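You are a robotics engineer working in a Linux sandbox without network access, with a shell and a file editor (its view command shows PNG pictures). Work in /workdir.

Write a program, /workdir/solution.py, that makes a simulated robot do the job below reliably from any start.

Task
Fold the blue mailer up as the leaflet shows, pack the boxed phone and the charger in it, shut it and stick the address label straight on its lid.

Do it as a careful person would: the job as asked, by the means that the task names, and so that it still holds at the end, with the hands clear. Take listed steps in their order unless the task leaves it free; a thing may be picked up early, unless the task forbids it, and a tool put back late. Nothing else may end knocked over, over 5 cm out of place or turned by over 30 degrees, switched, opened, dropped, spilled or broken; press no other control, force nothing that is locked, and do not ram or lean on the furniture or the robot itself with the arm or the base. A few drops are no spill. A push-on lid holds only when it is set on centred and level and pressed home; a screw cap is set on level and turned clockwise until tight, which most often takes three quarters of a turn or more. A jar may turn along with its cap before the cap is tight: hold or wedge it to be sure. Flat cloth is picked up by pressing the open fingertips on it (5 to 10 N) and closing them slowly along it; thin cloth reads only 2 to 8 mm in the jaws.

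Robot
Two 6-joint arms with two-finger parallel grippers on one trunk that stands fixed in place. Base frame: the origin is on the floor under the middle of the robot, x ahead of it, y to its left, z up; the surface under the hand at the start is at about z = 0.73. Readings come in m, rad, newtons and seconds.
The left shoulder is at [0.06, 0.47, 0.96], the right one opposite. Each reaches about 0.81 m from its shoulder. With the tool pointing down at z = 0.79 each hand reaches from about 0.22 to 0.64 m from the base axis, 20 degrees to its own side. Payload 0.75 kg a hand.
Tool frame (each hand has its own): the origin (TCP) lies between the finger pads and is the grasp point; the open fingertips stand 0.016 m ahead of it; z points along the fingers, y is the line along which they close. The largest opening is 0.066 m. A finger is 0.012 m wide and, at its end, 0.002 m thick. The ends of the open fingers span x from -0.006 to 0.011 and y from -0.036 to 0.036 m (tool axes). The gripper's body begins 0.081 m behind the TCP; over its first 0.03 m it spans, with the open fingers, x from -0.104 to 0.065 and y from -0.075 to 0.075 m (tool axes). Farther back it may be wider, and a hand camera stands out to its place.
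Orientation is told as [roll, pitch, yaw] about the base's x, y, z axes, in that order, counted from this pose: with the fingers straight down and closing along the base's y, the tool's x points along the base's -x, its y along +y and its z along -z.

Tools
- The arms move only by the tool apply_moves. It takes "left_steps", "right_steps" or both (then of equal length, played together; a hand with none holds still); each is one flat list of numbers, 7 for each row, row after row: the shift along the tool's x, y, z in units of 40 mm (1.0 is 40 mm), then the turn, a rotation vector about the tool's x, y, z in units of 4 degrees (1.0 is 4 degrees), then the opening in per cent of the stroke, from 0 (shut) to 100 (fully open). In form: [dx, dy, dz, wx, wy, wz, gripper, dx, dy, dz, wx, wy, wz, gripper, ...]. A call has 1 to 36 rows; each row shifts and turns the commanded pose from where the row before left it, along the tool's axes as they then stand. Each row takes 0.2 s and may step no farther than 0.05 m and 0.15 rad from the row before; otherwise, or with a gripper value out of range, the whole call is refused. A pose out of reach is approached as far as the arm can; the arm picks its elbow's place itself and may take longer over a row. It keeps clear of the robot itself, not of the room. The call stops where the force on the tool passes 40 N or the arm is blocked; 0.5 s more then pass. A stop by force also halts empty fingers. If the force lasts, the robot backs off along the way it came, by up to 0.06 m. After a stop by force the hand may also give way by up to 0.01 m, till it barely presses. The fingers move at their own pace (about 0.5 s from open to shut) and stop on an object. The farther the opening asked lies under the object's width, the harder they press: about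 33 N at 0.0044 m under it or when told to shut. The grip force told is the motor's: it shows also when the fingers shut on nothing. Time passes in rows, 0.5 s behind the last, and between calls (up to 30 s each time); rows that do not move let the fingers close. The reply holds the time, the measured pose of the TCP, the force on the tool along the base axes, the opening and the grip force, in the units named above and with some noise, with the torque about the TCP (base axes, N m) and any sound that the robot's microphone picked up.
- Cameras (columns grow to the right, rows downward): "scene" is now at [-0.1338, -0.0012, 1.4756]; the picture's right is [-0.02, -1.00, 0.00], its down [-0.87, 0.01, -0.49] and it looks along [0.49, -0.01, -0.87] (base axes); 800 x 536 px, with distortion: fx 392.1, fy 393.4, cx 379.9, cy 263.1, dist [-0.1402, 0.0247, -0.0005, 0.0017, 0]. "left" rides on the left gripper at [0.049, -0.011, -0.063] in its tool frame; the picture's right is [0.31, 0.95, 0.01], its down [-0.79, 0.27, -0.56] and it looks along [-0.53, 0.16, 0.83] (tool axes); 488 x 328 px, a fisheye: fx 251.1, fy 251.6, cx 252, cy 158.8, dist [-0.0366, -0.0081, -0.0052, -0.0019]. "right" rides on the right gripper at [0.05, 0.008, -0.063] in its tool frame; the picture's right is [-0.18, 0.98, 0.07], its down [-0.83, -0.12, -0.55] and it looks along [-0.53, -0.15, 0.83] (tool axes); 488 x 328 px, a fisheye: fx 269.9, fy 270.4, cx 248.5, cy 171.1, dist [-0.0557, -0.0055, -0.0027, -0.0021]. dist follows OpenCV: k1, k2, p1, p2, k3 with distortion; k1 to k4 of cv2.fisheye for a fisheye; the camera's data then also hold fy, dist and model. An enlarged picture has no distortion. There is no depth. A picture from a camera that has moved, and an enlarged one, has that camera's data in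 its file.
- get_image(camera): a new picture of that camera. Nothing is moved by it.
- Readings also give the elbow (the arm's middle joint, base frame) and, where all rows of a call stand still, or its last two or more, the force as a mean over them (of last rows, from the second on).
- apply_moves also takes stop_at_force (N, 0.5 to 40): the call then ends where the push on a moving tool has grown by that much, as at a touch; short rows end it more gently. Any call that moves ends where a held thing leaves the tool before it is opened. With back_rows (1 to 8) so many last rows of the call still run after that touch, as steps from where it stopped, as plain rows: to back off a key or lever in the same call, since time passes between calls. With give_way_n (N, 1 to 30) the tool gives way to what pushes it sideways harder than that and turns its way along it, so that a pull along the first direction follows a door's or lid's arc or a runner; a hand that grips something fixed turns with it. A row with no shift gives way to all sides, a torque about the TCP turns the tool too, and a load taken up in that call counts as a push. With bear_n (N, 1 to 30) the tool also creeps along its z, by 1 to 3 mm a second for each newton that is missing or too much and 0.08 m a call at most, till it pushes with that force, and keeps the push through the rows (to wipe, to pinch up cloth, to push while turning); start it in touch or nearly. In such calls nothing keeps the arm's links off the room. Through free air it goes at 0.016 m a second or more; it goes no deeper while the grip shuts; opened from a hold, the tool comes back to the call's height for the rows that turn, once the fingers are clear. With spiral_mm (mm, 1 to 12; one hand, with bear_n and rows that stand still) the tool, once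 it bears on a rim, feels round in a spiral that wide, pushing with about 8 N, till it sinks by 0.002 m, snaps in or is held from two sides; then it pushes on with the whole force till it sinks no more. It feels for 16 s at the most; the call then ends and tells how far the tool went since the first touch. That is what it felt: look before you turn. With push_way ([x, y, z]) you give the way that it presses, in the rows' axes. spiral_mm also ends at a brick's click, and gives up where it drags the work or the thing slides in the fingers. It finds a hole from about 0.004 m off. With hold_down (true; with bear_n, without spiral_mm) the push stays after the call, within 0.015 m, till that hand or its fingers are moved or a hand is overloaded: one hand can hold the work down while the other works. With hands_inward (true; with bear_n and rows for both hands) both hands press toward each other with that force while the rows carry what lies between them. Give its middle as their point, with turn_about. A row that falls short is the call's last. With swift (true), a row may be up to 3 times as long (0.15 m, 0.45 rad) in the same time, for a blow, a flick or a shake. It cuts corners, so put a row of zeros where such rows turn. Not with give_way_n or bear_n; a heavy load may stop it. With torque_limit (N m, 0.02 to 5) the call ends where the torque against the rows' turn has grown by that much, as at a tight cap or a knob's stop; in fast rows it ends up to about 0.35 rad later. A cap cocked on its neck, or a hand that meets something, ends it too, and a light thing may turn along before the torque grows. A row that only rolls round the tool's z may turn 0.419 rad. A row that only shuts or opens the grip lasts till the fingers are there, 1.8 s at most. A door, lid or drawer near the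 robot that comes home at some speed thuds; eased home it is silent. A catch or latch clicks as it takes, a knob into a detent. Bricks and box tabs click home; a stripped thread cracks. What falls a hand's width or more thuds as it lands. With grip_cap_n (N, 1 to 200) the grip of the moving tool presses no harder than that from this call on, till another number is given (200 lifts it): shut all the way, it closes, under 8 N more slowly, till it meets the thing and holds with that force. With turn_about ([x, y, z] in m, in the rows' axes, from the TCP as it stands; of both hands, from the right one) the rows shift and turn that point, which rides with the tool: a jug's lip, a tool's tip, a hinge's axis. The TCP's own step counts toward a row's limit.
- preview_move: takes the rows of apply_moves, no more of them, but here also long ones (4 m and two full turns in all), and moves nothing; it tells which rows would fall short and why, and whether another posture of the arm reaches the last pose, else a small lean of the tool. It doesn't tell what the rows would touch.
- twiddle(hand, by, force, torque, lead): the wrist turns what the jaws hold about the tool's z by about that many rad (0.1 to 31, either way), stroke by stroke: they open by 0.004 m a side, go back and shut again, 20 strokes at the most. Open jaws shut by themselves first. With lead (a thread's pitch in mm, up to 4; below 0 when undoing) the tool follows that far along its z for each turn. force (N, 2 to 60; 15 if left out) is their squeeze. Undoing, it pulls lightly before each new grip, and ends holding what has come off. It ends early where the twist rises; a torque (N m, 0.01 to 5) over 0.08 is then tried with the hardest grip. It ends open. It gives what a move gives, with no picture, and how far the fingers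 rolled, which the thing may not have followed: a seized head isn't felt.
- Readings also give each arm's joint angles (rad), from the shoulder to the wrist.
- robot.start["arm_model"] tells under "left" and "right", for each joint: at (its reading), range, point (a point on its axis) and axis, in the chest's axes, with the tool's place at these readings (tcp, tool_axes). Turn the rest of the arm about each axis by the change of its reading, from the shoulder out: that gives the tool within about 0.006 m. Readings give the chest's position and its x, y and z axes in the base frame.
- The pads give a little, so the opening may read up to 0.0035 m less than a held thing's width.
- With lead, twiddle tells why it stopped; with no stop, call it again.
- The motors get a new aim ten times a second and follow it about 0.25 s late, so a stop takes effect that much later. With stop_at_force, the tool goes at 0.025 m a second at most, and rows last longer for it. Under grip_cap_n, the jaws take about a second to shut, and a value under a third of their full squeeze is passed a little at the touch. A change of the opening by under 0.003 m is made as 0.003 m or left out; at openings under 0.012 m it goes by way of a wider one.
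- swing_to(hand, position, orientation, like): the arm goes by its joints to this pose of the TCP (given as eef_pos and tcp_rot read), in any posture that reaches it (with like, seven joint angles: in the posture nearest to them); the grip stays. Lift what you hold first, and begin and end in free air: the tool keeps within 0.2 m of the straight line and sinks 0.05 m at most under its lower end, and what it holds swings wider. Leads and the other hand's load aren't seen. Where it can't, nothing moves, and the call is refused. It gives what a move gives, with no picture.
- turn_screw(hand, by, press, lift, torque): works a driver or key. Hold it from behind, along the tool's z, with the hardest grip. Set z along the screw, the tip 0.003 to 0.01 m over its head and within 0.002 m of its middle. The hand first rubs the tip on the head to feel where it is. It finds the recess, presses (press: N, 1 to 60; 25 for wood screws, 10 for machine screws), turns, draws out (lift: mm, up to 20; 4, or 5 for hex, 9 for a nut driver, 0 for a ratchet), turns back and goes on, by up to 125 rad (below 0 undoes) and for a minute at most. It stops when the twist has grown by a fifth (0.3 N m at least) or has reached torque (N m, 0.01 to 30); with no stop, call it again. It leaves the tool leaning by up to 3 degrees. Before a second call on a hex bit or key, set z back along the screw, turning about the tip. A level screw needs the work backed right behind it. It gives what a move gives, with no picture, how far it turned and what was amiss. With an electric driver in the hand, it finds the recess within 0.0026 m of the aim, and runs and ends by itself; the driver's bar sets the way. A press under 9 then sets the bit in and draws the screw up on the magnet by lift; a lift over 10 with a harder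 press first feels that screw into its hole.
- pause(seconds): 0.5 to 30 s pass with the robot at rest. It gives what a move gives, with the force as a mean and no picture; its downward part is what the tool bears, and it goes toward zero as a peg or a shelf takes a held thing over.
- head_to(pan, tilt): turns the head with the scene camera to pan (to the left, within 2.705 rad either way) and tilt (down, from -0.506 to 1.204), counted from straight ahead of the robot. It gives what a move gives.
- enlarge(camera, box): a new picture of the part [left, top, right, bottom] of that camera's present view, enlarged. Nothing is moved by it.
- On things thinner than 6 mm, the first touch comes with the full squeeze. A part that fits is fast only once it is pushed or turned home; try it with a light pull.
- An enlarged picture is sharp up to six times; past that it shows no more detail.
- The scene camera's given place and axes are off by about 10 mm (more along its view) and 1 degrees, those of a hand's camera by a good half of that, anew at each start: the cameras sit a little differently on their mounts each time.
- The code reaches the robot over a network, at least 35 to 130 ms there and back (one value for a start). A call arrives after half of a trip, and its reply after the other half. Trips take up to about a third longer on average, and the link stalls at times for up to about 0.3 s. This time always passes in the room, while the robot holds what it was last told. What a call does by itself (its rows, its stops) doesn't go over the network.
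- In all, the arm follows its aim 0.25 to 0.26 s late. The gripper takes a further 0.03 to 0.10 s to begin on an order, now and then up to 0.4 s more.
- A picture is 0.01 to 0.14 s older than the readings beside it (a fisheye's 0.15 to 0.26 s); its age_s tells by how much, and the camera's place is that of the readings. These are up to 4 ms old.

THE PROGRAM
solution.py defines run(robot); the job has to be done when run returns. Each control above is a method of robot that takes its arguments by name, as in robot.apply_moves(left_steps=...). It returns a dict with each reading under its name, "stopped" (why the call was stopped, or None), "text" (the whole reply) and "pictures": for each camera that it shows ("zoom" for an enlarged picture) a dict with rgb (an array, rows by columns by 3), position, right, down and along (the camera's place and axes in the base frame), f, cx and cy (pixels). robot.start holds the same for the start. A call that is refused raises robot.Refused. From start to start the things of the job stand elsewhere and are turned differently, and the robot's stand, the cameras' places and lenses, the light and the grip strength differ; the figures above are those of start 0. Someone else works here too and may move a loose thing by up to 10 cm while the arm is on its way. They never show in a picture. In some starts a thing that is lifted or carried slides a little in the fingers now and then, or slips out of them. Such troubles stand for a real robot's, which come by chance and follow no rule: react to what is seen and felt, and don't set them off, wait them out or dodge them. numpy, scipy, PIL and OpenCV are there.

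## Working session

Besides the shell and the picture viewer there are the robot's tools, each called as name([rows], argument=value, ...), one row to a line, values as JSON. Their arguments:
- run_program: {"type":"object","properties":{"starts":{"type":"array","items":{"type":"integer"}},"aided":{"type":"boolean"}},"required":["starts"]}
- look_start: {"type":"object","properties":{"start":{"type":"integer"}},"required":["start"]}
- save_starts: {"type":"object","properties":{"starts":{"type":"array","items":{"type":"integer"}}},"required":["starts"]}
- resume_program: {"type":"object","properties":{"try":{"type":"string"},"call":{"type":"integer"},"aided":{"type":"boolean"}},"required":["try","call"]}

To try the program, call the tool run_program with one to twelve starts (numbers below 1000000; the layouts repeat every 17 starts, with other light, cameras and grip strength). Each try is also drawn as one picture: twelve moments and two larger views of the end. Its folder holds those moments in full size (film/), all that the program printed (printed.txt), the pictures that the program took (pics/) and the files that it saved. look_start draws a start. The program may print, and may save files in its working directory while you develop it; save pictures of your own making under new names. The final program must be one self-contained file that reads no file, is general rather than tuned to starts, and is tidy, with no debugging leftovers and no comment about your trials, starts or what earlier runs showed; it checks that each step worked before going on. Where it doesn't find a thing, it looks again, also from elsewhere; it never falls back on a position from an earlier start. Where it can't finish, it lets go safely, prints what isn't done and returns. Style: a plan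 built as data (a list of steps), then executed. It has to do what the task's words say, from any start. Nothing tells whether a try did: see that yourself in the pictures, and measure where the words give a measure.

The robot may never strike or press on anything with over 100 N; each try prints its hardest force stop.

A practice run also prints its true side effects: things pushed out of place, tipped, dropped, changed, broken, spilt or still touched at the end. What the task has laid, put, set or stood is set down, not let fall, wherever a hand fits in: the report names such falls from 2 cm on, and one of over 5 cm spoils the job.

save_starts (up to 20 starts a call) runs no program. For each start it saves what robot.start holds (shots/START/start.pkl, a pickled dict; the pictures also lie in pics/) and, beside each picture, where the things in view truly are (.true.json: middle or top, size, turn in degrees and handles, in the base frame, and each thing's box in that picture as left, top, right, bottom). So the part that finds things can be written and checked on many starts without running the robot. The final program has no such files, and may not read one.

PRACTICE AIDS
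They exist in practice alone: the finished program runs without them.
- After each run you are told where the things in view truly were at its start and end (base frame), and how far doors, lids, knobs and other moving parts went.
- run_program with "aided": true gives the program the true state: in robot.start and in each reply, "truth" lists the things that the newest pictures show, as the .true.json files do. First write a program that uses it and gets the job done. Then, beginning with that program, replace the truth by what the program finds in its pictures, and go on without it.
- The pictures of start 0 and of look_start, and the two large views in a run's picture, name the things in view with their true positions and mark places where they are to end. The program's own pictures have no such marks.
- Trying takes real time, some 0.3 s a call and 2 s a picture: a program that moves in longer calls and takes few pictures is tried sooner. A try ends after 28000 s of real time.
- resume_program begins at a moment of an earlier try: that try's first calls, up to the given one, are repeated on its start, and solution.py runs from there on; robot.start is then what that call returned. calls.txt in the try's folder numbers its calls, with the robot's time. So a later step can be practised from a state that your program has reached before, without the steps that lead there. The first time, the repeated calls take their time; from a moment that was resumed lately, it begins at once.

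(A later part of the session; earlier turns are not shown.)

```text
truly, at the end (base frame, m): blue mailer middle [0.333, 0.058, 0.727], turned -87.0 degrees; charger middle [0.337, 0.055, 0.754], turned -88.0 degrees; address label middle [0.335, 0.039, 0.786], turned -87.0 degrees; blue mailer left wall top middle [0.329, 0.148, 0.786], turned to 94.7 degrees (shut 90.0, open 0.0); blue mailer right wall top middle [0.338, -0.032, 0.786], turned to 92.0 degrees (shut 90.0, open 0.0); blue mailer left outer wall middle [0.328, 0.152, 0.757], turned to 89.6 degrees (shut 90.0, open 0.0); blue mailer right outer wall middle [0.338, -0.035, 0.757], turned to 89.5 degrees (shut 90.0, open 0.0); blue mailer left front ear middle [0.299, 0.147, 0.755], turned to 89.4 degrees (shut 90.0, open 0.0); blue mailer right front ear middle [0.308, -0.033, 0.755], turned to 89.4 degrees (shut 90.0, open 0.0); blue mailer left inner wall middle [0.329, 0.145, 0.757], turned to 84.6 degrees (shut 90.0, open 0.0); blue mailer left lid wing middle [0.33, 0.139, 0.762], turned to 92.9 degrees (shut 90.0, open 0.0); blue mailer right inner wall middle [0.337, -0.028, 0.757], turned to 87.3 degrees (shut 90.0, open 0.0); blue mailer right lid wing middle [0.338, -0.024, 0.762], turned to 89.8 degrees (shut 90.0, open 0.0); blue mailer lid middle [0.334, 0.058, 0.784], turned to 91.4 degrees (shut 90.0, open 0.0); blue mailer tuck flap middle [0.284, 0.056, 0.755], turned to 88.1 degrees (shut 90.0, open 0.0); blue mailer front wall middle [0.281, 0.056, 0.756], turned to 89.3 degrees (shut 90.0, open 0.0)
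truly, parts that move: blue mailer right outer wall turns from 90 (shut) to 0 (open) degrees: -0 at the start, -0 to 90.5 on the way, 89.5 at the end; blue mailer front wall turns from 90 (shut) to 0 (open) degrees: 0 at the start, 0 to 142.7 on the way, 89.3 at the end; blue mailer right front ear turns from 90 (shut) to 0 (open) degrees: -0 at the start, -17.9 to 167.5 on the way, 89.4 at the end; blue mailer right wall top turns from 90 (shut) to 0 (open) degrees: -0 at the start, -0 to 94.8 on the way, 92 at the end; blue mailer back wall turns from 90 (shut) to 0 (open) degrees: -0 at the start, -0 to 139.6 on the way, 91.1 at the end; blue mailer right back ear turns from 90 (shut) to 0 (open) degrees: 0 at the start, -1.2 to 165.7 on the way, 89.5 at the end; blue mailer right inner wall turns from 90 (shut) to 0 (open) degrees: -0 at the start, -0 to 110.6 on the way, 87.3 at the end; blue mailer left inner wall turns from 90 (shut) to 0 (open) degrees: -0 at the start, -0 to 108.9 on the way, 84.6 at the end
The mailer is packed, shut and labelled.

start 141: the program ran to its end; ended at 1487 s after 576 calls; force stops 0; side effects: none; picture: runs/111_start141/film.png
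truly, at the start (base frame, m): blue mailer middle [0.294, 0.073, 0.732], turned -123.0 degrees; boxed phone middle [0.418, 0.439, 0.739], turned -101.0 degrees; blue mailer inside top [0.297, 0.071, 0.734], turned -123.0 degrees; charger middle [0.267, 0.32, 0.739], turned 128.0 degrees; address label middle [0.428, -0.215, 0.806], turned -114.0 degrees; blue mailer right back ear middle [0.3, -0.065, 0.732], turned to 0.0 degrees (shut 90.0, open 0.0); blue mailer right lid wing middle [0.373, -0.101, 0.732], turned to 0.0 degrees (shut 90.0, open 0.0); blue mailer back wall middle [0.362, 0.029, 0.732], turned to -0.0 degrees (shut 90.0, open 0.0); blue mailer lid middle [0.429, -0.014, 0.732], turned to -0.0 degrees (shut 90.0, open 0.0); blue mailer right outer wall middle [0.227, -0.031, 0.732], turned to -0.0 degrees (shut 90.0, open 0.0); blue mailer right wall top middle [0.21, -0.059, 0.732], turned to -0.0 degrees (shut 90.0, open 0.0); blue mailer tuck flap middle [0.493, -0.055, 0.732], turned to -0.0 degrees (shut 90.0, open 0.0); blue mailer left inner wall middle [0.395, 0.231, 0.732], turned to -0.0 degrees (shut 90.0, open 0.0); blue mailer right inner wall middle [0.192, -0.086, 0.732], turned to -0.0 degrees (shut 90.0, open 0.0); blue mailer left wall top middle [0.378, 0.204, 0.732], turned to -0.0 degrees (shut 90.0, open 0.0); blue mailer left lid wing middle [0.485, 0.073, 0.732], turned to 0.0 degrees (shut 90.0, open 0.0)
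truly, at the end (base frame, m): blue mailer middle [0.263, 0.114, 0.732], turned -94.0 degrees; charger middle [0.271, 0.106, 0.759], turned 86.0 degrees; address label middle [0.271, 0.091, 0.803], turned -93.0 degrees; blue mailer left wall top middle [0.269, 0.204, 0.791], turned to 87.8 degrees (shut 90.0, open 0.0); blue mailer right wall top middle [0.256, 0.024, 0.791], turned to 93.8 degrees (shut 90.0, open 0.0); blue mailer right lid wing middle [0.254, 0.032, 0.782], turned to 88.6 degrees (shut 90.0, open 0.0); blue mailer left lid wing middle [0.265, 0.195, 0.782], turned to 93.1 degrees (shut 90.0, open 0.0); blue mailer right outer wall middle [0.256, 0.021, 0.762], turned to 89.6 degrees (shut 90.0, open 0.0); blue mailer left outer wall middle [0.269, 0.207, 0.762], turned to 89.6 degrees (shut 90.0, open 0.0); blue mailer right front ear middle [0.227, 0.026, 0.76], turned to 90.0 degrees (shut 90.0, open 0.0); blue mailer left front ear middle [0.24, 0.206, 0.76], turned to 90.0 degrees (shut 90.0, open 0.0); blue mailer left inner wall middle [0.269, 0.2, 0.763], turned to 91.5 degrees (shut 90.0, open 0.0); blue mailer right inner wall middle [0.257, 0.028, 0.762], turned to 85.5 degrees (shut 90.0, open 0.0); blue mailer lid middle [0.265, 0.114, 0.803], turned to 75.3 degrees (shut 90.0, open 0.0); blue mailer tuck flap middle [0.215, 0.117, 0.789], turned to 100.8 degrees (shut 90.0, open 0.0); blue mailer front wall middle [0.211, 0.117, 0.761], turned to 89.3 degrees (shut 90.0, open 0.0)
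truly, parts that move: blue mailer right back ear turns from 90 (shut) to 0 (open) degrees: 0 at the start, -4.7 to 163.1 on the way, 89.9 at the end; blue mailer right lid wing turns from 90 (shut) to 0 (open) degrees: 0 at the start, 0 to 142 on the way, 88.6 at the end; blue mailer back wall turns from 90 (shut) to 0 (open) degrees: -0 at the start, -0.5 to 139.5 on the way, 91.1 at the end; blue mailer lid turns from 90 (shut) to 0 (open) degrees: -0 at the start, -70.5 to 91.5 on the way, 75.3 at the end; blue mailer right outer wall turns from 90 (shut) to 0 (open) degrees: -0 at the start, -4.9 to 90.4 on the way, 89.6 at the end; blue mailer right wall top turns from 90 (shut) to 0 (open) degrees: -0 at the start, -0 to 95.9 on the way, 93.8 at the end; blue mailer tuck flap turns from 90 (shut) to 0 (open) degrees: -0 at the start, -0 to 151.7 on the way, 100.8 at the end; blue mailer left inner wall turns from 90 (shut) to 0 (open) degrees: -0 at the start, -0 to 110.8 on the way, 91.5 at the end
press the lid home: a hand fell short of its aim
press the lid home: a hand fell short of its aim
press the lid home: a hand fell short of its aim
press the lid home: a hand fell short of its aim
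press the lid home: a hand fell short of its aim
press the lid home: a hand fell short of its aim
Stopped: it didn't work in six tries. Not done: press the lid home.

start 142: the program ran to its end; ended at 1222 s after 458 calls; force stops 0; side effects: none; picture: runs/111_start142/film.png
truly, at the start (base frame, m): blue mailer middle [0.334, -0.061, 0.733], turned -82.0 degrees; boxed phone middle [0.45, 0.225, 0.74], turned 155.0 degrees; blue mailer inside top [0.338, -0.061, 0.735], turned -82.0 degrees; charger middle [0.332, 0.326, 0.74], turned 97.0 degrees; address label middle [0.45, -0.358, 0.807], turned -115.0 degrees; blue mailer right outer wall middle [0.352, -0.183, 0.733], turned to -0.0 degrees (shut 90.0, open 0.0); blue mailer right back ear middle [0.429, -0.161, 0.733], turned to 0.0 degrees (shut 90.0, open 0.0); blue mailer right wall top middle [0.357, -0.215, 0.733], turned to -0.0 degrees (shut 90.0, open 0.0); blue mailer left inner wall middle [0.307, 0.124, 0.733], turned to -0.0 degrees (shut 90.0, open 0.0); blue mailer left wall top middle [0.311, 0.093, 0.733], turned to -0.0 degrees (shut 90.0, open 0.0); blue mailer right inner wall middle [0.362, -0.247, 0.733], turned to -0.0 degrees (shut 90.0, open 0.0); blue mailer left outer wall middle [0.316, 0.06, 0.733], turned to -0.0 degrees (shut 90.0, open 0.0); blue mailer right front ear middle [0.272, -0.184, 0.733], turned to -0.0 degrees (shut 90.0, open 0.0); blue mailer left back ear middle [0.396, 0.062, 0.733], turned to 0.0 degrees (shut 90.0, open 0.0); blue mailer back wall middle [0.414, -0.049, 0.733], turned to -0.0 degrees (shut 90.0, open 0.0); blue mailer right lid wing middle [0.508, -0.14, 0.733], turned to 0.0 degrees (shut 90.0, open 0.0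)
truly, at the end (base frame, m): blue mailer middle [0.354, -0.013, 0.733], turned -89.0 degrees; charger middle [0.357, -0.009, 0.76], turned 92.0 degrees; address label middle [0.349, -0.031, 0.791], turned -87.0 degrees; blue mailer right wall top middle [0.357, -0.103, 0.792], turned to 92.0 degrees (shut 90.0, open 0.0); blue mailer left wall top middle [0.352, 0.077, 0.792], turned to 87.9 degrees (shut 90.0, open 0.0); blue mailer right outer wall middle [0.357, -0.106, 0.763], turned to 89.5 degrees (shut 90.0, open 0.0); blue mailer left outer wall middle [0.352, 0.081, 0.763], turned to 89.5 degrees (shut 90.0, open 0.0); blue mailer right front ear middle [0.327, -0.104, 0.762], turned to 89.4 degrees (shut 90.0, open 0.0); blue mailer left front ear middle [0.323, 0.077, 0.762], turned to 89.4 degrees (shut 90.0, open 0.0); blue mailer right lid wing middle [0.358, -0.095, 0.769], turned to 89.0 degrees (shut 90.0, open 0.0); blue mailer right inner wall middle [0.357, -0.099, 0.763], turned to 87.3 degrees (shut 90.0, open 0.0); blue mailer left inner wall middle [0.352, 0.074, 0.764], turned to 91.4 degrees (shut 90.0, open 0.0); blue mailer left lid wing middle [0.354, 0.069, 0.769], turned to 89.7 degrees (shut 90.0, open 0.0); blue mailer lid middle [0.355, -0.013, 0.79], turned to 91.5 degrees (shut 90.0, open 0.0); label feeder middle [0.49, -0.377, 0.769], turned -115.0 degrees; blue mailer front wall middle [0.303, -0.014, 0.763], turned to 89.3 degrees (shut 90.0, open 0.0)
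truly, parts that move: blue mailer right outer wall turns from 90 (shut) to 0 (open) degrees: -0 at the start, -0 to 90.5 on the way, 89.5 at the end; blue mailer right back ear turns from 90 (shut) to 0 (open) degrees: 0 at the start, -1.3 to 164.5 on the way, 89.5 at the end; blue mailer right wall top turns from 90 (shut) to 0 (open) degrees: -0 at the start, -0 to 98.6 on the way, 92 at the end; blue mailer left inner wall turns from 90 (shut) to 0 (open) degrees: -0 at the start, -0.1 to 110.5 on the way, 91.4 at the end; blue mailer left wall top turns from 90 (shut) to 0 (open) degrees: -0 at the start, -0 to 99.4 on the way, 87.9 at the end; blue mailer right inner wall turns from 90 (shut) to 0 (open) degrees: -0 at the start, -0 to 109.9 on the way, 87.3 at the end; blue mailer left outer wall turns from 90 (shut) to 0 (open) degrees: -0 at the start, -0.1 to 90.5 on the way, 89.5 at the end; blue mailer right front ear turns from 90 (shut) to 0 (open) degrees: -0 at the start, -24.7 to 170.8 on the way, 89.4 at the end
pack the boxed phone: the boxed phone has been moved
The mailer is packed, shut and labelled.

start 143: the program ran to its end; ended at 1233 s after 452 calls; force stops 0; side effects: none; picture: runs/111_start143/film.png
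truly, at the start (base frame, m): blue mailer middle [0.326, -0.028, 0.729], turned -94.0 degrees; boxed phone middle [0.386, 0.406, 0.736], turned -134.0 degrees; blue mailer inside top [0.33, -0.028, 0.73], turned -94.0 degrees; charger middle [0.543, 0.123, 0.736], turned 65.0 degrees; address label middle [0.442, -0.308, 0.803], turned -83.0 degrees; blue mailer left inner wall middle [0.338, 0.16, 0.729], turned to -0.0 degrees (shut 90.0, open 0.0); blue mailer right outer wall middle [0.319, -0.15, 0.729], turned to -0.0 degrees (shut 90.0, open 0.0); blue mailer left wall top middle [0.336, 0.128, 0.729], turned to -0.0 degrees (shut 90.0, open 0.0); blue mailer right wall top middle [0.317, -0.183, 0.729], turned to -0.0 degrees (shut 90.0, open 0.0); blue mailer left outer wall middle [0.334, 0.095, 0.729], turned to -0.0 degrees (shut 90.0, open 0.0); blue mailer right back ear middle [0.399, -0.145, 0.729], turned to 0.0 degrees (shut 90.0, open 0.0); blue mailer right inner wall middle [0.315, -0.215, 0.729], turned to -0.0 degrees (shut 90.0, open 0.0); blue mailer right front ear middle [0.24, -0.135, 0.729], turned to -0.0 degrees (shut 90.0, open 0.0); blue mailer left front ear middle [0.254, 0.09, 0.729], turned to -0.0 degrees (shut 90.0, open 0.0); blue mailer left back ear middle [0.413, 0.08, 0.729], turned to 0.0 degrees (shut 90.0, open 0.0); blue mailer back wall middle [0.407, -0.033, 0.729], turned to -0.0 degrees (shut 90.0, open 0.0)
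truly, at the end (base frame, m): blue mailer middle [0.331, 0.078, 0.729], turned -86.0 degrees; blue mailer inside top [0.335, 0.079, 0.73], turned -86.0 degrees; charger middle [0.332, 0.077, 0.756], turned 93.0 degrees; address label middle [0.331, 0.06, 0.787], turned -85.0 degrees; blue mailer right wall top middle [0.337, -0.012, 0.788], turned to 86.7 degrees (shut 90.0, open 0.0); blue mailer left wall top middle [0.324, 0.168, 0.788], turned to 83.7 degrees (shut 90.0, open 0.0); blue mailer right outer wall middle [0.338, -0.015, 0.759], turned to 89.5 degrees (shut 90.0, open 0.0); blue mailer left outer wall middle [0.324, 0.172, 0.759], turned to 89.6 degrees (shut 90.0, open 0.0); blue mailer right front ear middle [0.308, -0.014, 0.757], turned to 89.5 degrees (shut 90.0, open 0.0); blue mailer left front ear middle [0.295, 0.166, 0.757], turned to 89.4 degrees (shut 90.0, open 0.0); blue mailer right inner wall middle [0.337, -0.008, 0.76], turned to 92.6 degrees (shut 90.0, open 0.0); blue mailer right lid wing middle [0.338, -0.004, 0.764], turned to 89.0 degrees (shut 90.0, open 0.0); blue mailer left inner wall middle [0.324, 0.165, 0.76], turned to 95.6 degrees (shut 90.0, open 0.0); blue mailer left lid wing middle [0.326, 0.16, 0.764], turned to 91.0 degrees (shut 90.0, open 0.0); blue mailer lid middle [0.331, 0.078, 0.786], turned to 91.5 degrees (shut 90.0, open 0.0); blue mailer front wall middle [0.279, 0.075, 0.758], turned to 89.3 degrees (shut 90.0, open 0.0)
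truly, parts that move: blue mailer left inner wall turns from 90 (shut) to 0 (open) degrees: -0 at the start, -0 to 110.6 on the way, 95.6 at the end; blue mailer right outer wall turns from 90 (shut) to 0 (open) degrees: -0 at the start, -0 to 90.4 on the way, 89.5 at the end; blue mailer left wall top turns from 90 (shut) to 0 (open) degrees: -0 at the start, -0 to 99.4 on the way, 83.7 at the end; blue mailer right wall top turns from 90 (shut) to 0 (open) degrees: -0 at the start, -0 to 91.5 on the way, 86.7 at the end; blue mailer left outer wall turns from 90 (shut) to 0 (open) degrees: -0 at the start, -1.9 to 90.4 on the way, 89.6 at the end; blue mailer right back ear turns from 90 (shut) to 0 (open) degrees: 0 at the start, -1.3 to 162.2 on the way, 89.5 at the end; blue mailer right inner wall turns from 90 (shut) to 0 (open) degrees: -0 at the start, -0 to 110.4 on the way, 92.6 at the end; blue mailer right front ear turns from 90 (shut) to 0 (open) degrees: -0 at the start, -12.2 to 165 on the way, 89.5 at the end
The mailer is packed, shut and labelled.

start 144: the program ran to its end; ended at 1214 s after 446 calls; force stops 0; side effects: none; picture: runs/111_start144/film.png
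truly, at the start (base frame, m): blue mailer middle [0.338, 0.002, 0.728], turned -83.0 degrees; boxed phone middle [0.522, 0.42, 0.735], turned -39.0 degrees; blue mailer inside top [0.342, 0.002, 0.73], turned -83.0 degrees; charger middle [0.52, 0.267, 0.736], turned -76.0 degrees; address label middle [0.505, -0.302, 0.802], turned -90.0 degrees; blue mailer right back ear middle [0.43, -0.1, 0.728], turned to 0.0 degrees (shut 90.0, open 0.0); blue mailer right outer wall middle [0.353, -0.121, 0.728], turned to -0.0 degrees (shut 90.0, open 0.0); blue mailer right wall top middle [0.357, -0.153, 0.728], turned to -0.0 degrees (shut 90.0, open 0.0); blue mailer right inner wall middle [0.361, -0.185, 0.728], turned to -0.0 degrees (shut 90.0, open 0.0); blue mailer right lid wing middle [0.51, -0.081, 0.728], turned to 0.0 degrees (shut 90.0, open 0.0); blue mailer back wall middle [0.418, 0.011, 0.728], turned to -0.0 degrees (shut 90.0, open 0.0); blue mailer right front ear middle [0.273, -0.12, 0.728], turned to -0.0 degrees (shut 90.0, open 0.0); blue mailer lid middle [0.497, 0.021, 0.728], turned to -0.0 degrees (shut 90.0, open 0.0); blue mailer front wall middle [0.258, -0.008, 0.728], turned to 0.0 degrees (shut 90.0, open 0.0); blue mailer tuck flap middle [0.572, 0.031, 0.728], turned to -0.0 degrees (shut 90.0, open 0.0); label feeder middle [0.55, -0.302, 0.764], turned -90.0 degrees
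truly, at the end (base frame, m): blue mailer middle [0.337, 0.075, 0.728], turned -87.0 degrees; charger middle [0.338, 0.072, 0.756], turned -90.0 degrees; address label middle [0.335, 0.056, 0.787], turned -86.0 degrees; blue mailer left wall top middle [0.332, 0.166, 0.788], turned to 87.6 degrees (shut 90.0, open 0.0); blue mailer right wall top middle [0.342, -0.015, 0.787], turned to 89.3 degrees (shut 90.0, open 0.0); blue mailer left outer wall middle [0.331, 0.169, 0.758], turned to 89.5 degrees (shut 90.0, open 0.0); blue mailer right outer wall middle [0.342, -0.018, 0.758], turned to 89.5 degrees (shut 90.0, open 0.0); blue mailer left front ear middle [0.302, 0.164, 0.757], turned to 89.4 degrees (shut 90.0, open 0.0); blue mailer left inner wall middle [0.332, 0.162, 0.759], turned to 91.7 degrees (shut 90.0, open 0.0); blue mailer right front ear middle [0.313, -0.016, 0.757], turned to 89.5 degrees (shut 90.0, open 0.0); blue mailer left lid wing middle [0.333, 0.157, 0.764], turned to 91.9 degrees (shut 90.0, open 0.0); blue mailer right inner wall middle [0.342, -0.011, 0.759], turned to 90.0 degrees (shut 90.0, open 0.0); blue mailer right lid wing middle [0.343, -0.007, 0.764], turned to 89.5 degrees (shut 90.0, open 0.0); blue mailer lid middle [0.337, 0.075, 0.785], turned to 91.5 degrees (shut 90.0, open 0.0); blue mailer front wall middle [0.285, 0.072, 0.758], turned to 89.3 degrees (shut 90.0, open 0.0); blue mailer tuck flap middle [0.288, 0.073, 0.757], turned to 88.1 degrees (shut 90.0, open 0.0)
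truly, parts that move: blue mailer right back ear turns from 90 (shut) to 0 (open) degrees: 0 at the start, -1.2 to 162.8 on the way, 89.5 at the end; blue mailer right outer wall turns from 90 (shut) to 0 (open) degrees: -0 at the start, -0 to 90.5 on the way, 89.5 at the end; blue mailer right wall top turns from 90 (shut) to 0 (open) degrees: -0 at the start, -0 to 91.5 on the way, 89.3 at the end; blue mailer right inner wall turns from 90 (shut) to 0 (open) degrees: -0 at the start, -0 to 109.9 on the way, 90 at the end; blue mailer right lid wing turns from 90 (shut) to 0 (open) degrees: 0 at the start, 0 to 154.9 on the way, 89.5 at the end; blue mailer back wall turns from 90 (shut) to 0 (open) degrees: -0 at the start, -0 to 104.8 on the way, 91.1 at the end; blue mailer right front ear turns from 90 (shut) to 0 (open) degrees: -0 at the start, -12.8 to 169.7 on the way, 89.5 at the end; blue mailer lid turns from 90 (shut) to 0 (open) degrees: -0 at the start, -69.4 to 91.5 on the way, 91.5 at the end
The mailer is packed, shut and labelled.

start 145: the program ran to its end; ended at 1232 s after 451 calls; force stops 0; side effects: none; picture: runs/111_start145/film.png
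truly, at the start (base frame, m): blue mailer middle [0.308, 0.054, 0.722], turned -89.0 degrees; boxed phone middle [0.594, 0.256, 0.729], turned 140.0 degrees; blue mailer inside top [0.312, 0.054, 0.723], turned -89.0 degrees; charger middle [0.467, 0.295, 0.729], turned -113.0 degrees; address label middle [0.512, -0.209, 0.796], turned -77.0 degrees; blue mailer left back ear middle [0.385, 0.168, 0.722], turned to 0.0 degrees (shut 90.0, open 0.0); blue mailer left inner wall middle [0.304, 0.241, 0.722], turned to -0.0 degrees (shut 90.0, open 0.0); blue mailer left wall top middle [0.305, 0.209, 0.722], turned to -0.0 degrees (shut 90.0, open 0.0); blue mailer left lid wing middle [0.467, 0.161, 0.722], turned to 0.0 degrees (shut 90.0, open 0.0); blue mailer left outer wall middle [0.306, 0.177, 0.722], turned to -0.0 degrees (shut 90.0, open 0.0); blue mailer right outer wall middle [0.311, -0.069, 0.722], turned to -0.0 degrees (shut 90.0, open 0.0); blue mailer right wall top middle [0.312, -0.102, 0.722], turned to -0.0 degrees (shut 90.0, open 0.0); blue mailer right front ear middle [0.231, -0.061, 0.722], turned to -0.0 degrees (shut 90.0, open 0.0); blue mailer left front ear middle [0.226, 0.164, 0.722], turned to -0.0 degrees (shut 90.0, open 0.0); blue mailer right inner wall middle [0.313, -0.134, 0.722], turned to -0.0 degrees (shut 90.0, open 0.0); blue mailer back wall middle [0.39, 0.055, 0.722], turned to -0.0 degrees (shut 90.0, open 0.0)
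truly, at the end (base frame, m): blue mailer middle [0.342, -0.012, 0.722], turned -88.0 degrees; charger middle [0.342, -0.011, 0.749], turned -88.0 degrees; address label middle [0.338, -0.032, 0.78], turned -88.0 degrees; blue mailer right wall top middle [0.345, -0.102, 0.781], turned to 88.7 degrees (shut 90.0, open 0.0); blue mailer left wall top middle [0.338, 0.078, 0.781], turned to 92.5 degrees (shut 90.0, open 0.0); blue mailer right outer wall middle [0.345, -0.106, 0.752], turned to 89.5 degrees (shut 90.0, open 0.0); blue mailer left outer wall middle [0.338, 0.081, 0.752], turned to 89.5 degrees (shut 90.0, open 0.0); blue mailer right front ear middle [0.315, -0.103, 0.75], turned to 89.4 degrees (shut 90.0, open 0.0); blue mailer left front ear middle [0.309, 0.077, 0.75], turned to 89.4 degrees (shut 90.0, open 0.0); blue mailer right inner wall middle [0.344, -0.098, 0.752], turned to 90.6 degrees (shut 90.0, open 0.0); blue mailer right lid wing middle [0.346, -0.094, 0.757], turned to 89.2 degrees (shut 90.0, open 0.0); blue mailer left inner wall middle [0.339, 0.074, 0.752], turned to 86.8 degrees (shut 90.0, open 0.0); blue mailer left lid wing middle [0.34, 0.069, 0.757], turned to 92.9 degrees (shut 90.0, open 0.0); blue mailer lid middle [0.342, -0.012, 0.778], turned to 91.5 degrees (shut 90.0, open 0.0); blue mailer front wall middle [0.29, -0.014, 0.751], turned to 89.3 degrees (shut 90.0, open 0.0); blue mailer tuck flap middle [0.293, -0.014, 0.75], turned to 88.1 degrees (shut 90.0, open 0.0)
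truly, parts that move: blue mailer left back ear turns from 90 (shut) to 0 (open) degrees: 0 at the start, -7 to 165.3 on the way, 89.5 at the end; blue mailer left inner wall turns from 90 (shut) to 0 (open) degrees: -0 at the start, -0 to 110.2 on the way, 86.8 at the end; blue mailer left wall top turns from 90 (shut) to 0 (open) degrees: -0 at the start, -0 to 99.5 on the way, 92.5 at the end; blue mailer left lid wing turns from 90 (shut) to 0 (open) degrees: 0 at the start, -16.6 to 160.5 on the way, 92.9 at the end; blue mailer left outer wall turns from 90 (shut) to 0 (open) degrees: -0 at the start, -0 to 90.4 on the way, 89.5 at the end; blue mailer right outer wall turns from 90 (shut) to 0 (open) degrees: -0 at the start, -0 to 90.4 on the way, 89.5 at the end; blue mailer right wall top turns from 90 (shut) to 0 (open) degrees: -0 at the start, -0 to 88.7 on the way, 88.7 at the end; blue mailer right front ear turns from 90 (shut) to 0 (open) degrees: -0 at the start, -6.6 to 170.1 on the way, 89.4 at the end
The mailer is packed, shut and labelled.

start 146: the program ran to its end; ended at 1296 s after 470 calls; force stops 0; side effects: none; picture: runs/111_start146/film.png
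truly, at the start (base frame, m): blue mailer middle [0.269, 0.019, 0.732], turned -97.0 degrees; boxed phone middle [0.466, 0.292, 0.739], turned -149.0 degrees; blue mailer inside top [0.273, 0.019, 0.733], turned -97.0 degrees; charger middle [0.249, 0.375, 0.739], turned 146.0 degrees; address label middle [0.399, -0.221, 0.806], turned -109.0 degrees; blue mailer left inner wall middle [0.293, 0.206, 0.732], turned to -0.0 degrees (shut 90.0, open 0.0); blue mailer back wall middle [0.349, 0.009, 0.732], turned to -0.0 degrees (shut 90.0, open 0.0); blue mailer lid middle [0.428, -0.001, 0.732], turned to -0.0 degrees (shut 90.0, open 0.0); blue mailer right back ear middle [0.334, -0.102, 0.732], turned to 0.0 degrees (shut 90.0, open 0.0); blue mailer left wall top middle [0.289, 0.174, 0.732], turned to -0.0 degrees (shut 90.0, open 0.0); blue mailer right lid wing middle [0.415, -0.104, 0.732], turned to 0.0 degrees (shut 90.0, open 0.0); small grey plug middle [0.441, 0.517, 0.734], turned -51.0 degrees; grey lead middle [0.309, 0.511, 0.732]; blue mailer right outer wall middle [0.253, -0.103, 0.732], turned to -0.0 degrees (shut 90.0, open 0.0); blue mailer left back ear middle [0.362, 0.121, 0.732], turned to 0.0 degrees (shut 90.0, open 0.0); blue mailer left outer wall middle [0.284, 0.141, 0.732], turned to -0.0 degrees (shut 90.0, open 0.0)
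truly, at the end (base frame, m): blue mailer middle [0.332, 0.121, 0.732], turned -86.0 degrees; charger middle [0.338, 0.116, 0.759], turned 93.0 degrees; address label middle [0.33, 0.1, 0.79], turned -86.0 degrees; blue mailer left wall top middle [0.325, 0.211, 0.791], turned to 89.3 degrees (shut 90.0, open 0.0); blue mailer right wall top middle [0.339, 0.031, 0.791], turned to 92.6 degrees (shut 90.0, open 0.0); blue mailer left outer wall middle [0.325, 0.214, 0.762], turned to 89.5 degrees (shut 90.0, open 0.0); blue mailer left front ear middle [0.296, 0.209, 0.76], turned to 89.4 degrees (shut 90.0, open 0.0); blue mailer right outer wall middle [0.339, 0.028, 0.762], turned to 89.6 degrees (shut 90.0, open 0.0); blue mailer left inner wall middle [0.326, 0.207, 0.762], turned to 90.0 degrees (shut 90.0, open 0.0); blue mailer left lid wing middle [0.327, 0.202, 0.767], turned to 93.1 degrees (shut 90.0, open 0.0); blue mailer right front ear middle [0.309, 0.029, 0.76], turned to 89.8 degrees (shut 90.0, open 0.0); blue mailer right lid wing middle [0.339, 0.039, 0.767], turned to 89.0 degrees (shut 90.0, open 0.0); blue mailer right inner wall middle [0.338, 0.035, 0.762], turned to 86.7 degrees (shut 90.0, open 0.0); label feeder middle [0.442, -0.236, 0.768], turned -109.0 degrees; grey lead middle [0.309, 0.511, 0.732]; blue mailer lid middle [0.332, 0.121, 0.789], turned to 91.5 degrees (shut 90.0, open 0.0)
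truly, parts that move: blue mailer left inner wall turns from 90 (shut) to 0 (open) degrees: -0 at the start, -0 to 110.1 on the way, 90 at the end; blue mailer back wall turns from 90 (shut) to 0 (open) degrees: -0 at the start, -0 to 139.9 on the way, 91.2 at the end; blue mailer lid turns from 90 (shut) to 0 (open) degrees: -0 at the start, -68 to 91.5 on the way, 91.5 at the end; blue mailer right back ear turns from 90 (shut) to 0 (open) degrees: 0 at the start, -1.3 to 163.8 on the way, 89.7 at the end; blue mailer left wall top turns from 90 (shut) to 0 (open) degrees: -0 at the start, -0 to 99.3 on the way, 89.3 at the end; blue mailer right lid wing turns from 90 (shut) to 0 (open) degrees: 0 at the start, 0 to 152.7 on the way, 89 at the end; blue mailer right outer wall turns from 90 (shut) to 0 (open) degrees: -0 at the start, -0.2 to 90.5 on the way, 89.6 at the end; blue mailer left back ear turns from 90 (shut) to 0 (open) degrees: 0 at the start, -7.8 to 169.4 on the way, 89.5 at the end
The mailer is packed, shut and labelled.
```

View /workdir/runs/111_start141/film.png

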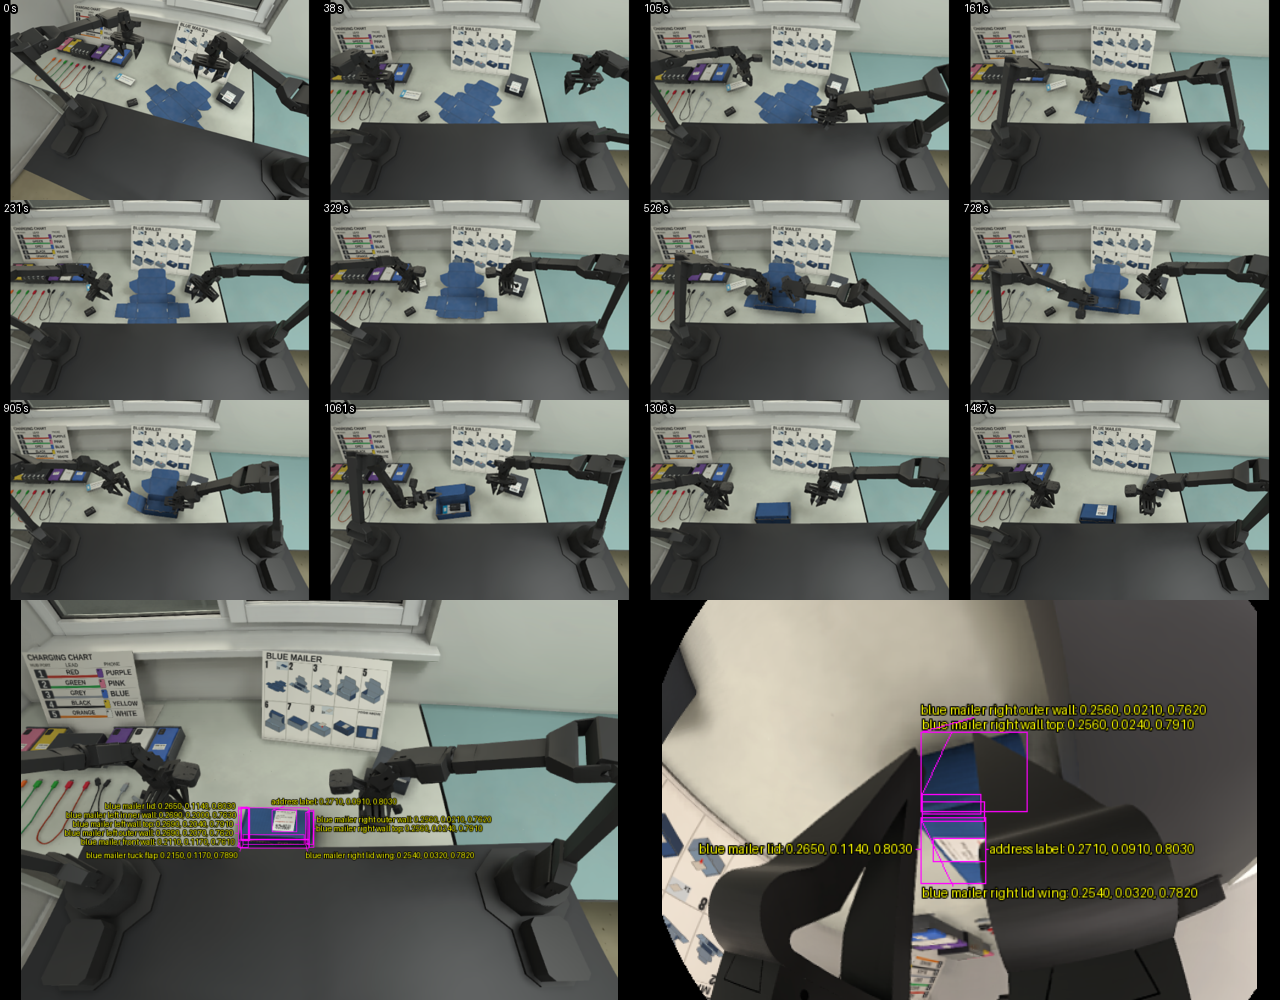

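```bash
cd /workdir; ls runs/111_start141/ runs/111_start141/pics | head -120; tail -150 runs/111_start141/calls.txt | cut -c1-200
```

```text
runs/111_start141/:
calls.txt
film
film.png
pics
printed.txt
solution.py

runs/111_start141/pics:
000_left.json
000_left.png
000_right.json
000_right.png
000_scene.json
000_scene.png
004_scene.json
004_scene.png
005_zoom.json
005_zoom.png
007_left.json
007_left.png
008_right.json
008_right.png
011_left.json
011_left.png
012_right.json
012_right.png
014_left.json
014_left.png
015_right.json
015_right.png
018_left.json
018_left.png
019_right.json
019_right.png
021_left.json
021_left.png
022_right.json
022_right.png
025_left.json
025_left.png
026_right.json
026_right.png
028_left.json
028_left.png
029_right.json
029_right.png
032_left.json
032_left.png
033_right.json
033_right.png
035_zoom.json
035_zoom.png
038_zoom.json
038_zoom.png
039_zoom.json
039_zoom.png
041_zoom.json
041_zoom.png
042_zoom.json
042_zoom.png
045_zoom.json
045_zoom.png
046_zoom.json
046_zoom.png
048_zoom.json
048_zoom.png
051_left.json
051_left.png
062_zoom.json
062_zoom.png
063_zoom.json
063_zoom.png
066_left.json
066_left.png
075_zoom.json
075_zoom.png
076_zoom.json
076_zoom.png
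079_zoom.json
079_zoom.png
088_zoom.json
088_zoom.png
102_zoom.json
102_zoom.png
111_zoom.json
111_zoom.png
134_zoom.json
134_zoom.png
142_zoom.json
142_zoom.png
150_zoom.json
150_zoom.png
170_zoom.json
170_zoom.png
178_zoom.json
178_zoom.png
193_zoom.json
193_zoom.png
215_zoom.json
215_zoom.png
229_zoom.json
229_zoom.png
241_zoom.json
241_zoom.png
253_zoom.json
253_zoom.png
265_zoom.json
265_zoom.png
273_zoom.json
273_zoom.png
296_zoom.json
296_zoom.png
304_zoom.json
304_zoom.png
329_zoom.json
329_zoom.png
335_zoom.json
335_zoom.png
351_zoom.json
427 1176.8 s apply_moves
428 1178.6 s apply_moves
429 1180.0 s apply_moves
430 1183.8 s apply_moves
431 1188.0 s apply_moves
432 1192.5 s pause
433 1196.7 s apply_moves
434 1199.5 s apply_moves
435 1200.3 s swing_to
436 1200.4 s enlarge
437 1204.9 s apply_moves
438 1208.5 s apply_moves
439 1209.3 s apply_moves
440 1213.3 s apply_moves
441 1214.8 s apply_moves
442 1216.4 s apply_moves
443 1218.2 s apply_moves
444 1221.1 s apply_moves
445 1223.3 s apply_moves
446 1227.1 s apply_moves
447 1228.2 s apply_moves
448 1229.4 s apply_moves
449 1234.2 s apply_moves
450 1236.6 s apply_moves
451 1238.8 s apply_moves
452 1241.0 s apply_moves
453 1242.7 s apply_moves
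454 1244.5 s apply_moves
455 1247.1 s apply_moves
456 1257.7 s pause
457 1259.4 s apply_moves
458 1261.2 s apply_moves
459 1264.1 s apply_moves
460 1264.2 s enlarge
461 1265.0 s enlarge
462 1269.9 s apply_moves
463 1273.1 s apply_moves
464 1274.9 s apply_moves
465 1278.1 s apply_moves
466 1280.9 s apply_moves
467 1282.9 s apply_moves
468 1282.9 s enlarge
469 1283.7 s enlarge
470 1287.1 s apply_moves
471 1290.4 s apply_moves
472 1292.2 s apply_moves
473 1295.3 s apply_moves
474 1298.1 s apply_moves
475 1300.0 s apply_moves
476 1300.1 s enlarge
477 1300.9 s enlarge
478 1306.5 s apply_moves
479 1310.2 s apply_moves
480 1310.3 s enlarge
481 1312.1 s apply_moves
482 1313.9 s apply_moves
483 1317.9 s apply_moves
484 1318.7 s apply_moves
485 1324.1 s apply_moves
486 1324.2 s enlarge
487 1327.2 s apply_moves
488 1328.5 s apply_moves
489 1331.5 s apply_moves
490 1335.2 s apply_moves
491 1336.8 s apply_moves
492 1340.2 s apply_moves
493 1341.8 s apply_moves
494 1344.5 s apply_moves
495 1345.3 s swing_to
496 1346.9 s apply_moves
497 1350.5 s apply_moves
498 1353.9 s apply_moves
499 1357.9 s apply_moves
500 1361.3 s apply_moves
501 1366.1 s apply_moves
502 1369.5 s apply_moves
503 1371.2 s apply_moves
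504 1374.0 s apply_moves
505 1374.8 s swing_to
506 1374.8 s enlarge
507 1375.6 s enlarge
508 1380.2 s apply_moves
509 1383.4 s apply_moves
510 1385.2 s apply_moves
511 1387.8 s apply_moves
512 1390.6 s apply_moves
513 1392.6 s apply_moves
514 1392.6 s enlarge
515 1393.3 s enlarge
516 1396.6 s apply_moves
517 1399.4 s apply_moves
518 1401.0 s apply_moves
519 1402.7 s apply_moves
520 1404.3 s apply_moves
521 1406.1 s apply_moves
522 1408.6 s apply_moves
523 1409.4 s swing_to
524 1410.2 s swing_to
525 1410.3 s enlarge
526 1411.0 s enlarge
527 1414.6 s apply_moves
528 1416.0 s apply_moves
529 1417.8 s apply_moves
530 1419.4 s apply_moves
531 1421.2 s apply_moves
532 1423.8 s apply_moves
533 1424.6 s swing_to
534 1425.4 s swing_to
535 1425.4 s enlarge
536 1426.1 s enlarge
537 1429.7 s apply_moves
538 1431.3 s apply_moves
539 1433.0 s apply_moves
540 1434.6 s apply_moves
541 1436.5 s apply_moves
542 1438.5 s apply_moves
543 1439.3 s swing_to
544 1440.3 s swing_to
545 1440.3 s enlarge
546 1441.0 s enlarge
547 1444.6 s apply_moves
548 1446.2 s apply_moves
549 1448.0 s apply_moves
550 1449.5 s apply_moves
551 1451.3 s apply_moves
552 1453.8 s apply_moves
553 1454.6 s swing_to
554 1455.4 s swing_to
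555 1455.5 s enlarge
556 1456.2 s enlarge
557 1460.2 s apply_moves
558 1461.8 s apply_moves
559 1463.6 s apply_moves
560 1465.1 s apply_moves
561 1466.9 s apply_moves
562 1469.5 s apply_moves
563 1470.2 s swing_to
564 1471.0 s swing_to
565 1471.1 s enlarge
566 1471.8 s enlarge
567 1475.4 s apply_moves
568 1476.9 s apply_moves
569 1478.7 s apply_moves
570 1480.3 s apply_moves
571 1482.0 s apply_moves
572 1484.6 s apply_moves
573 1485.4 s swing_to
574 1486.2 s swing_to
575 1486.2 s enlarge
576 1486.9 s enlarge
```

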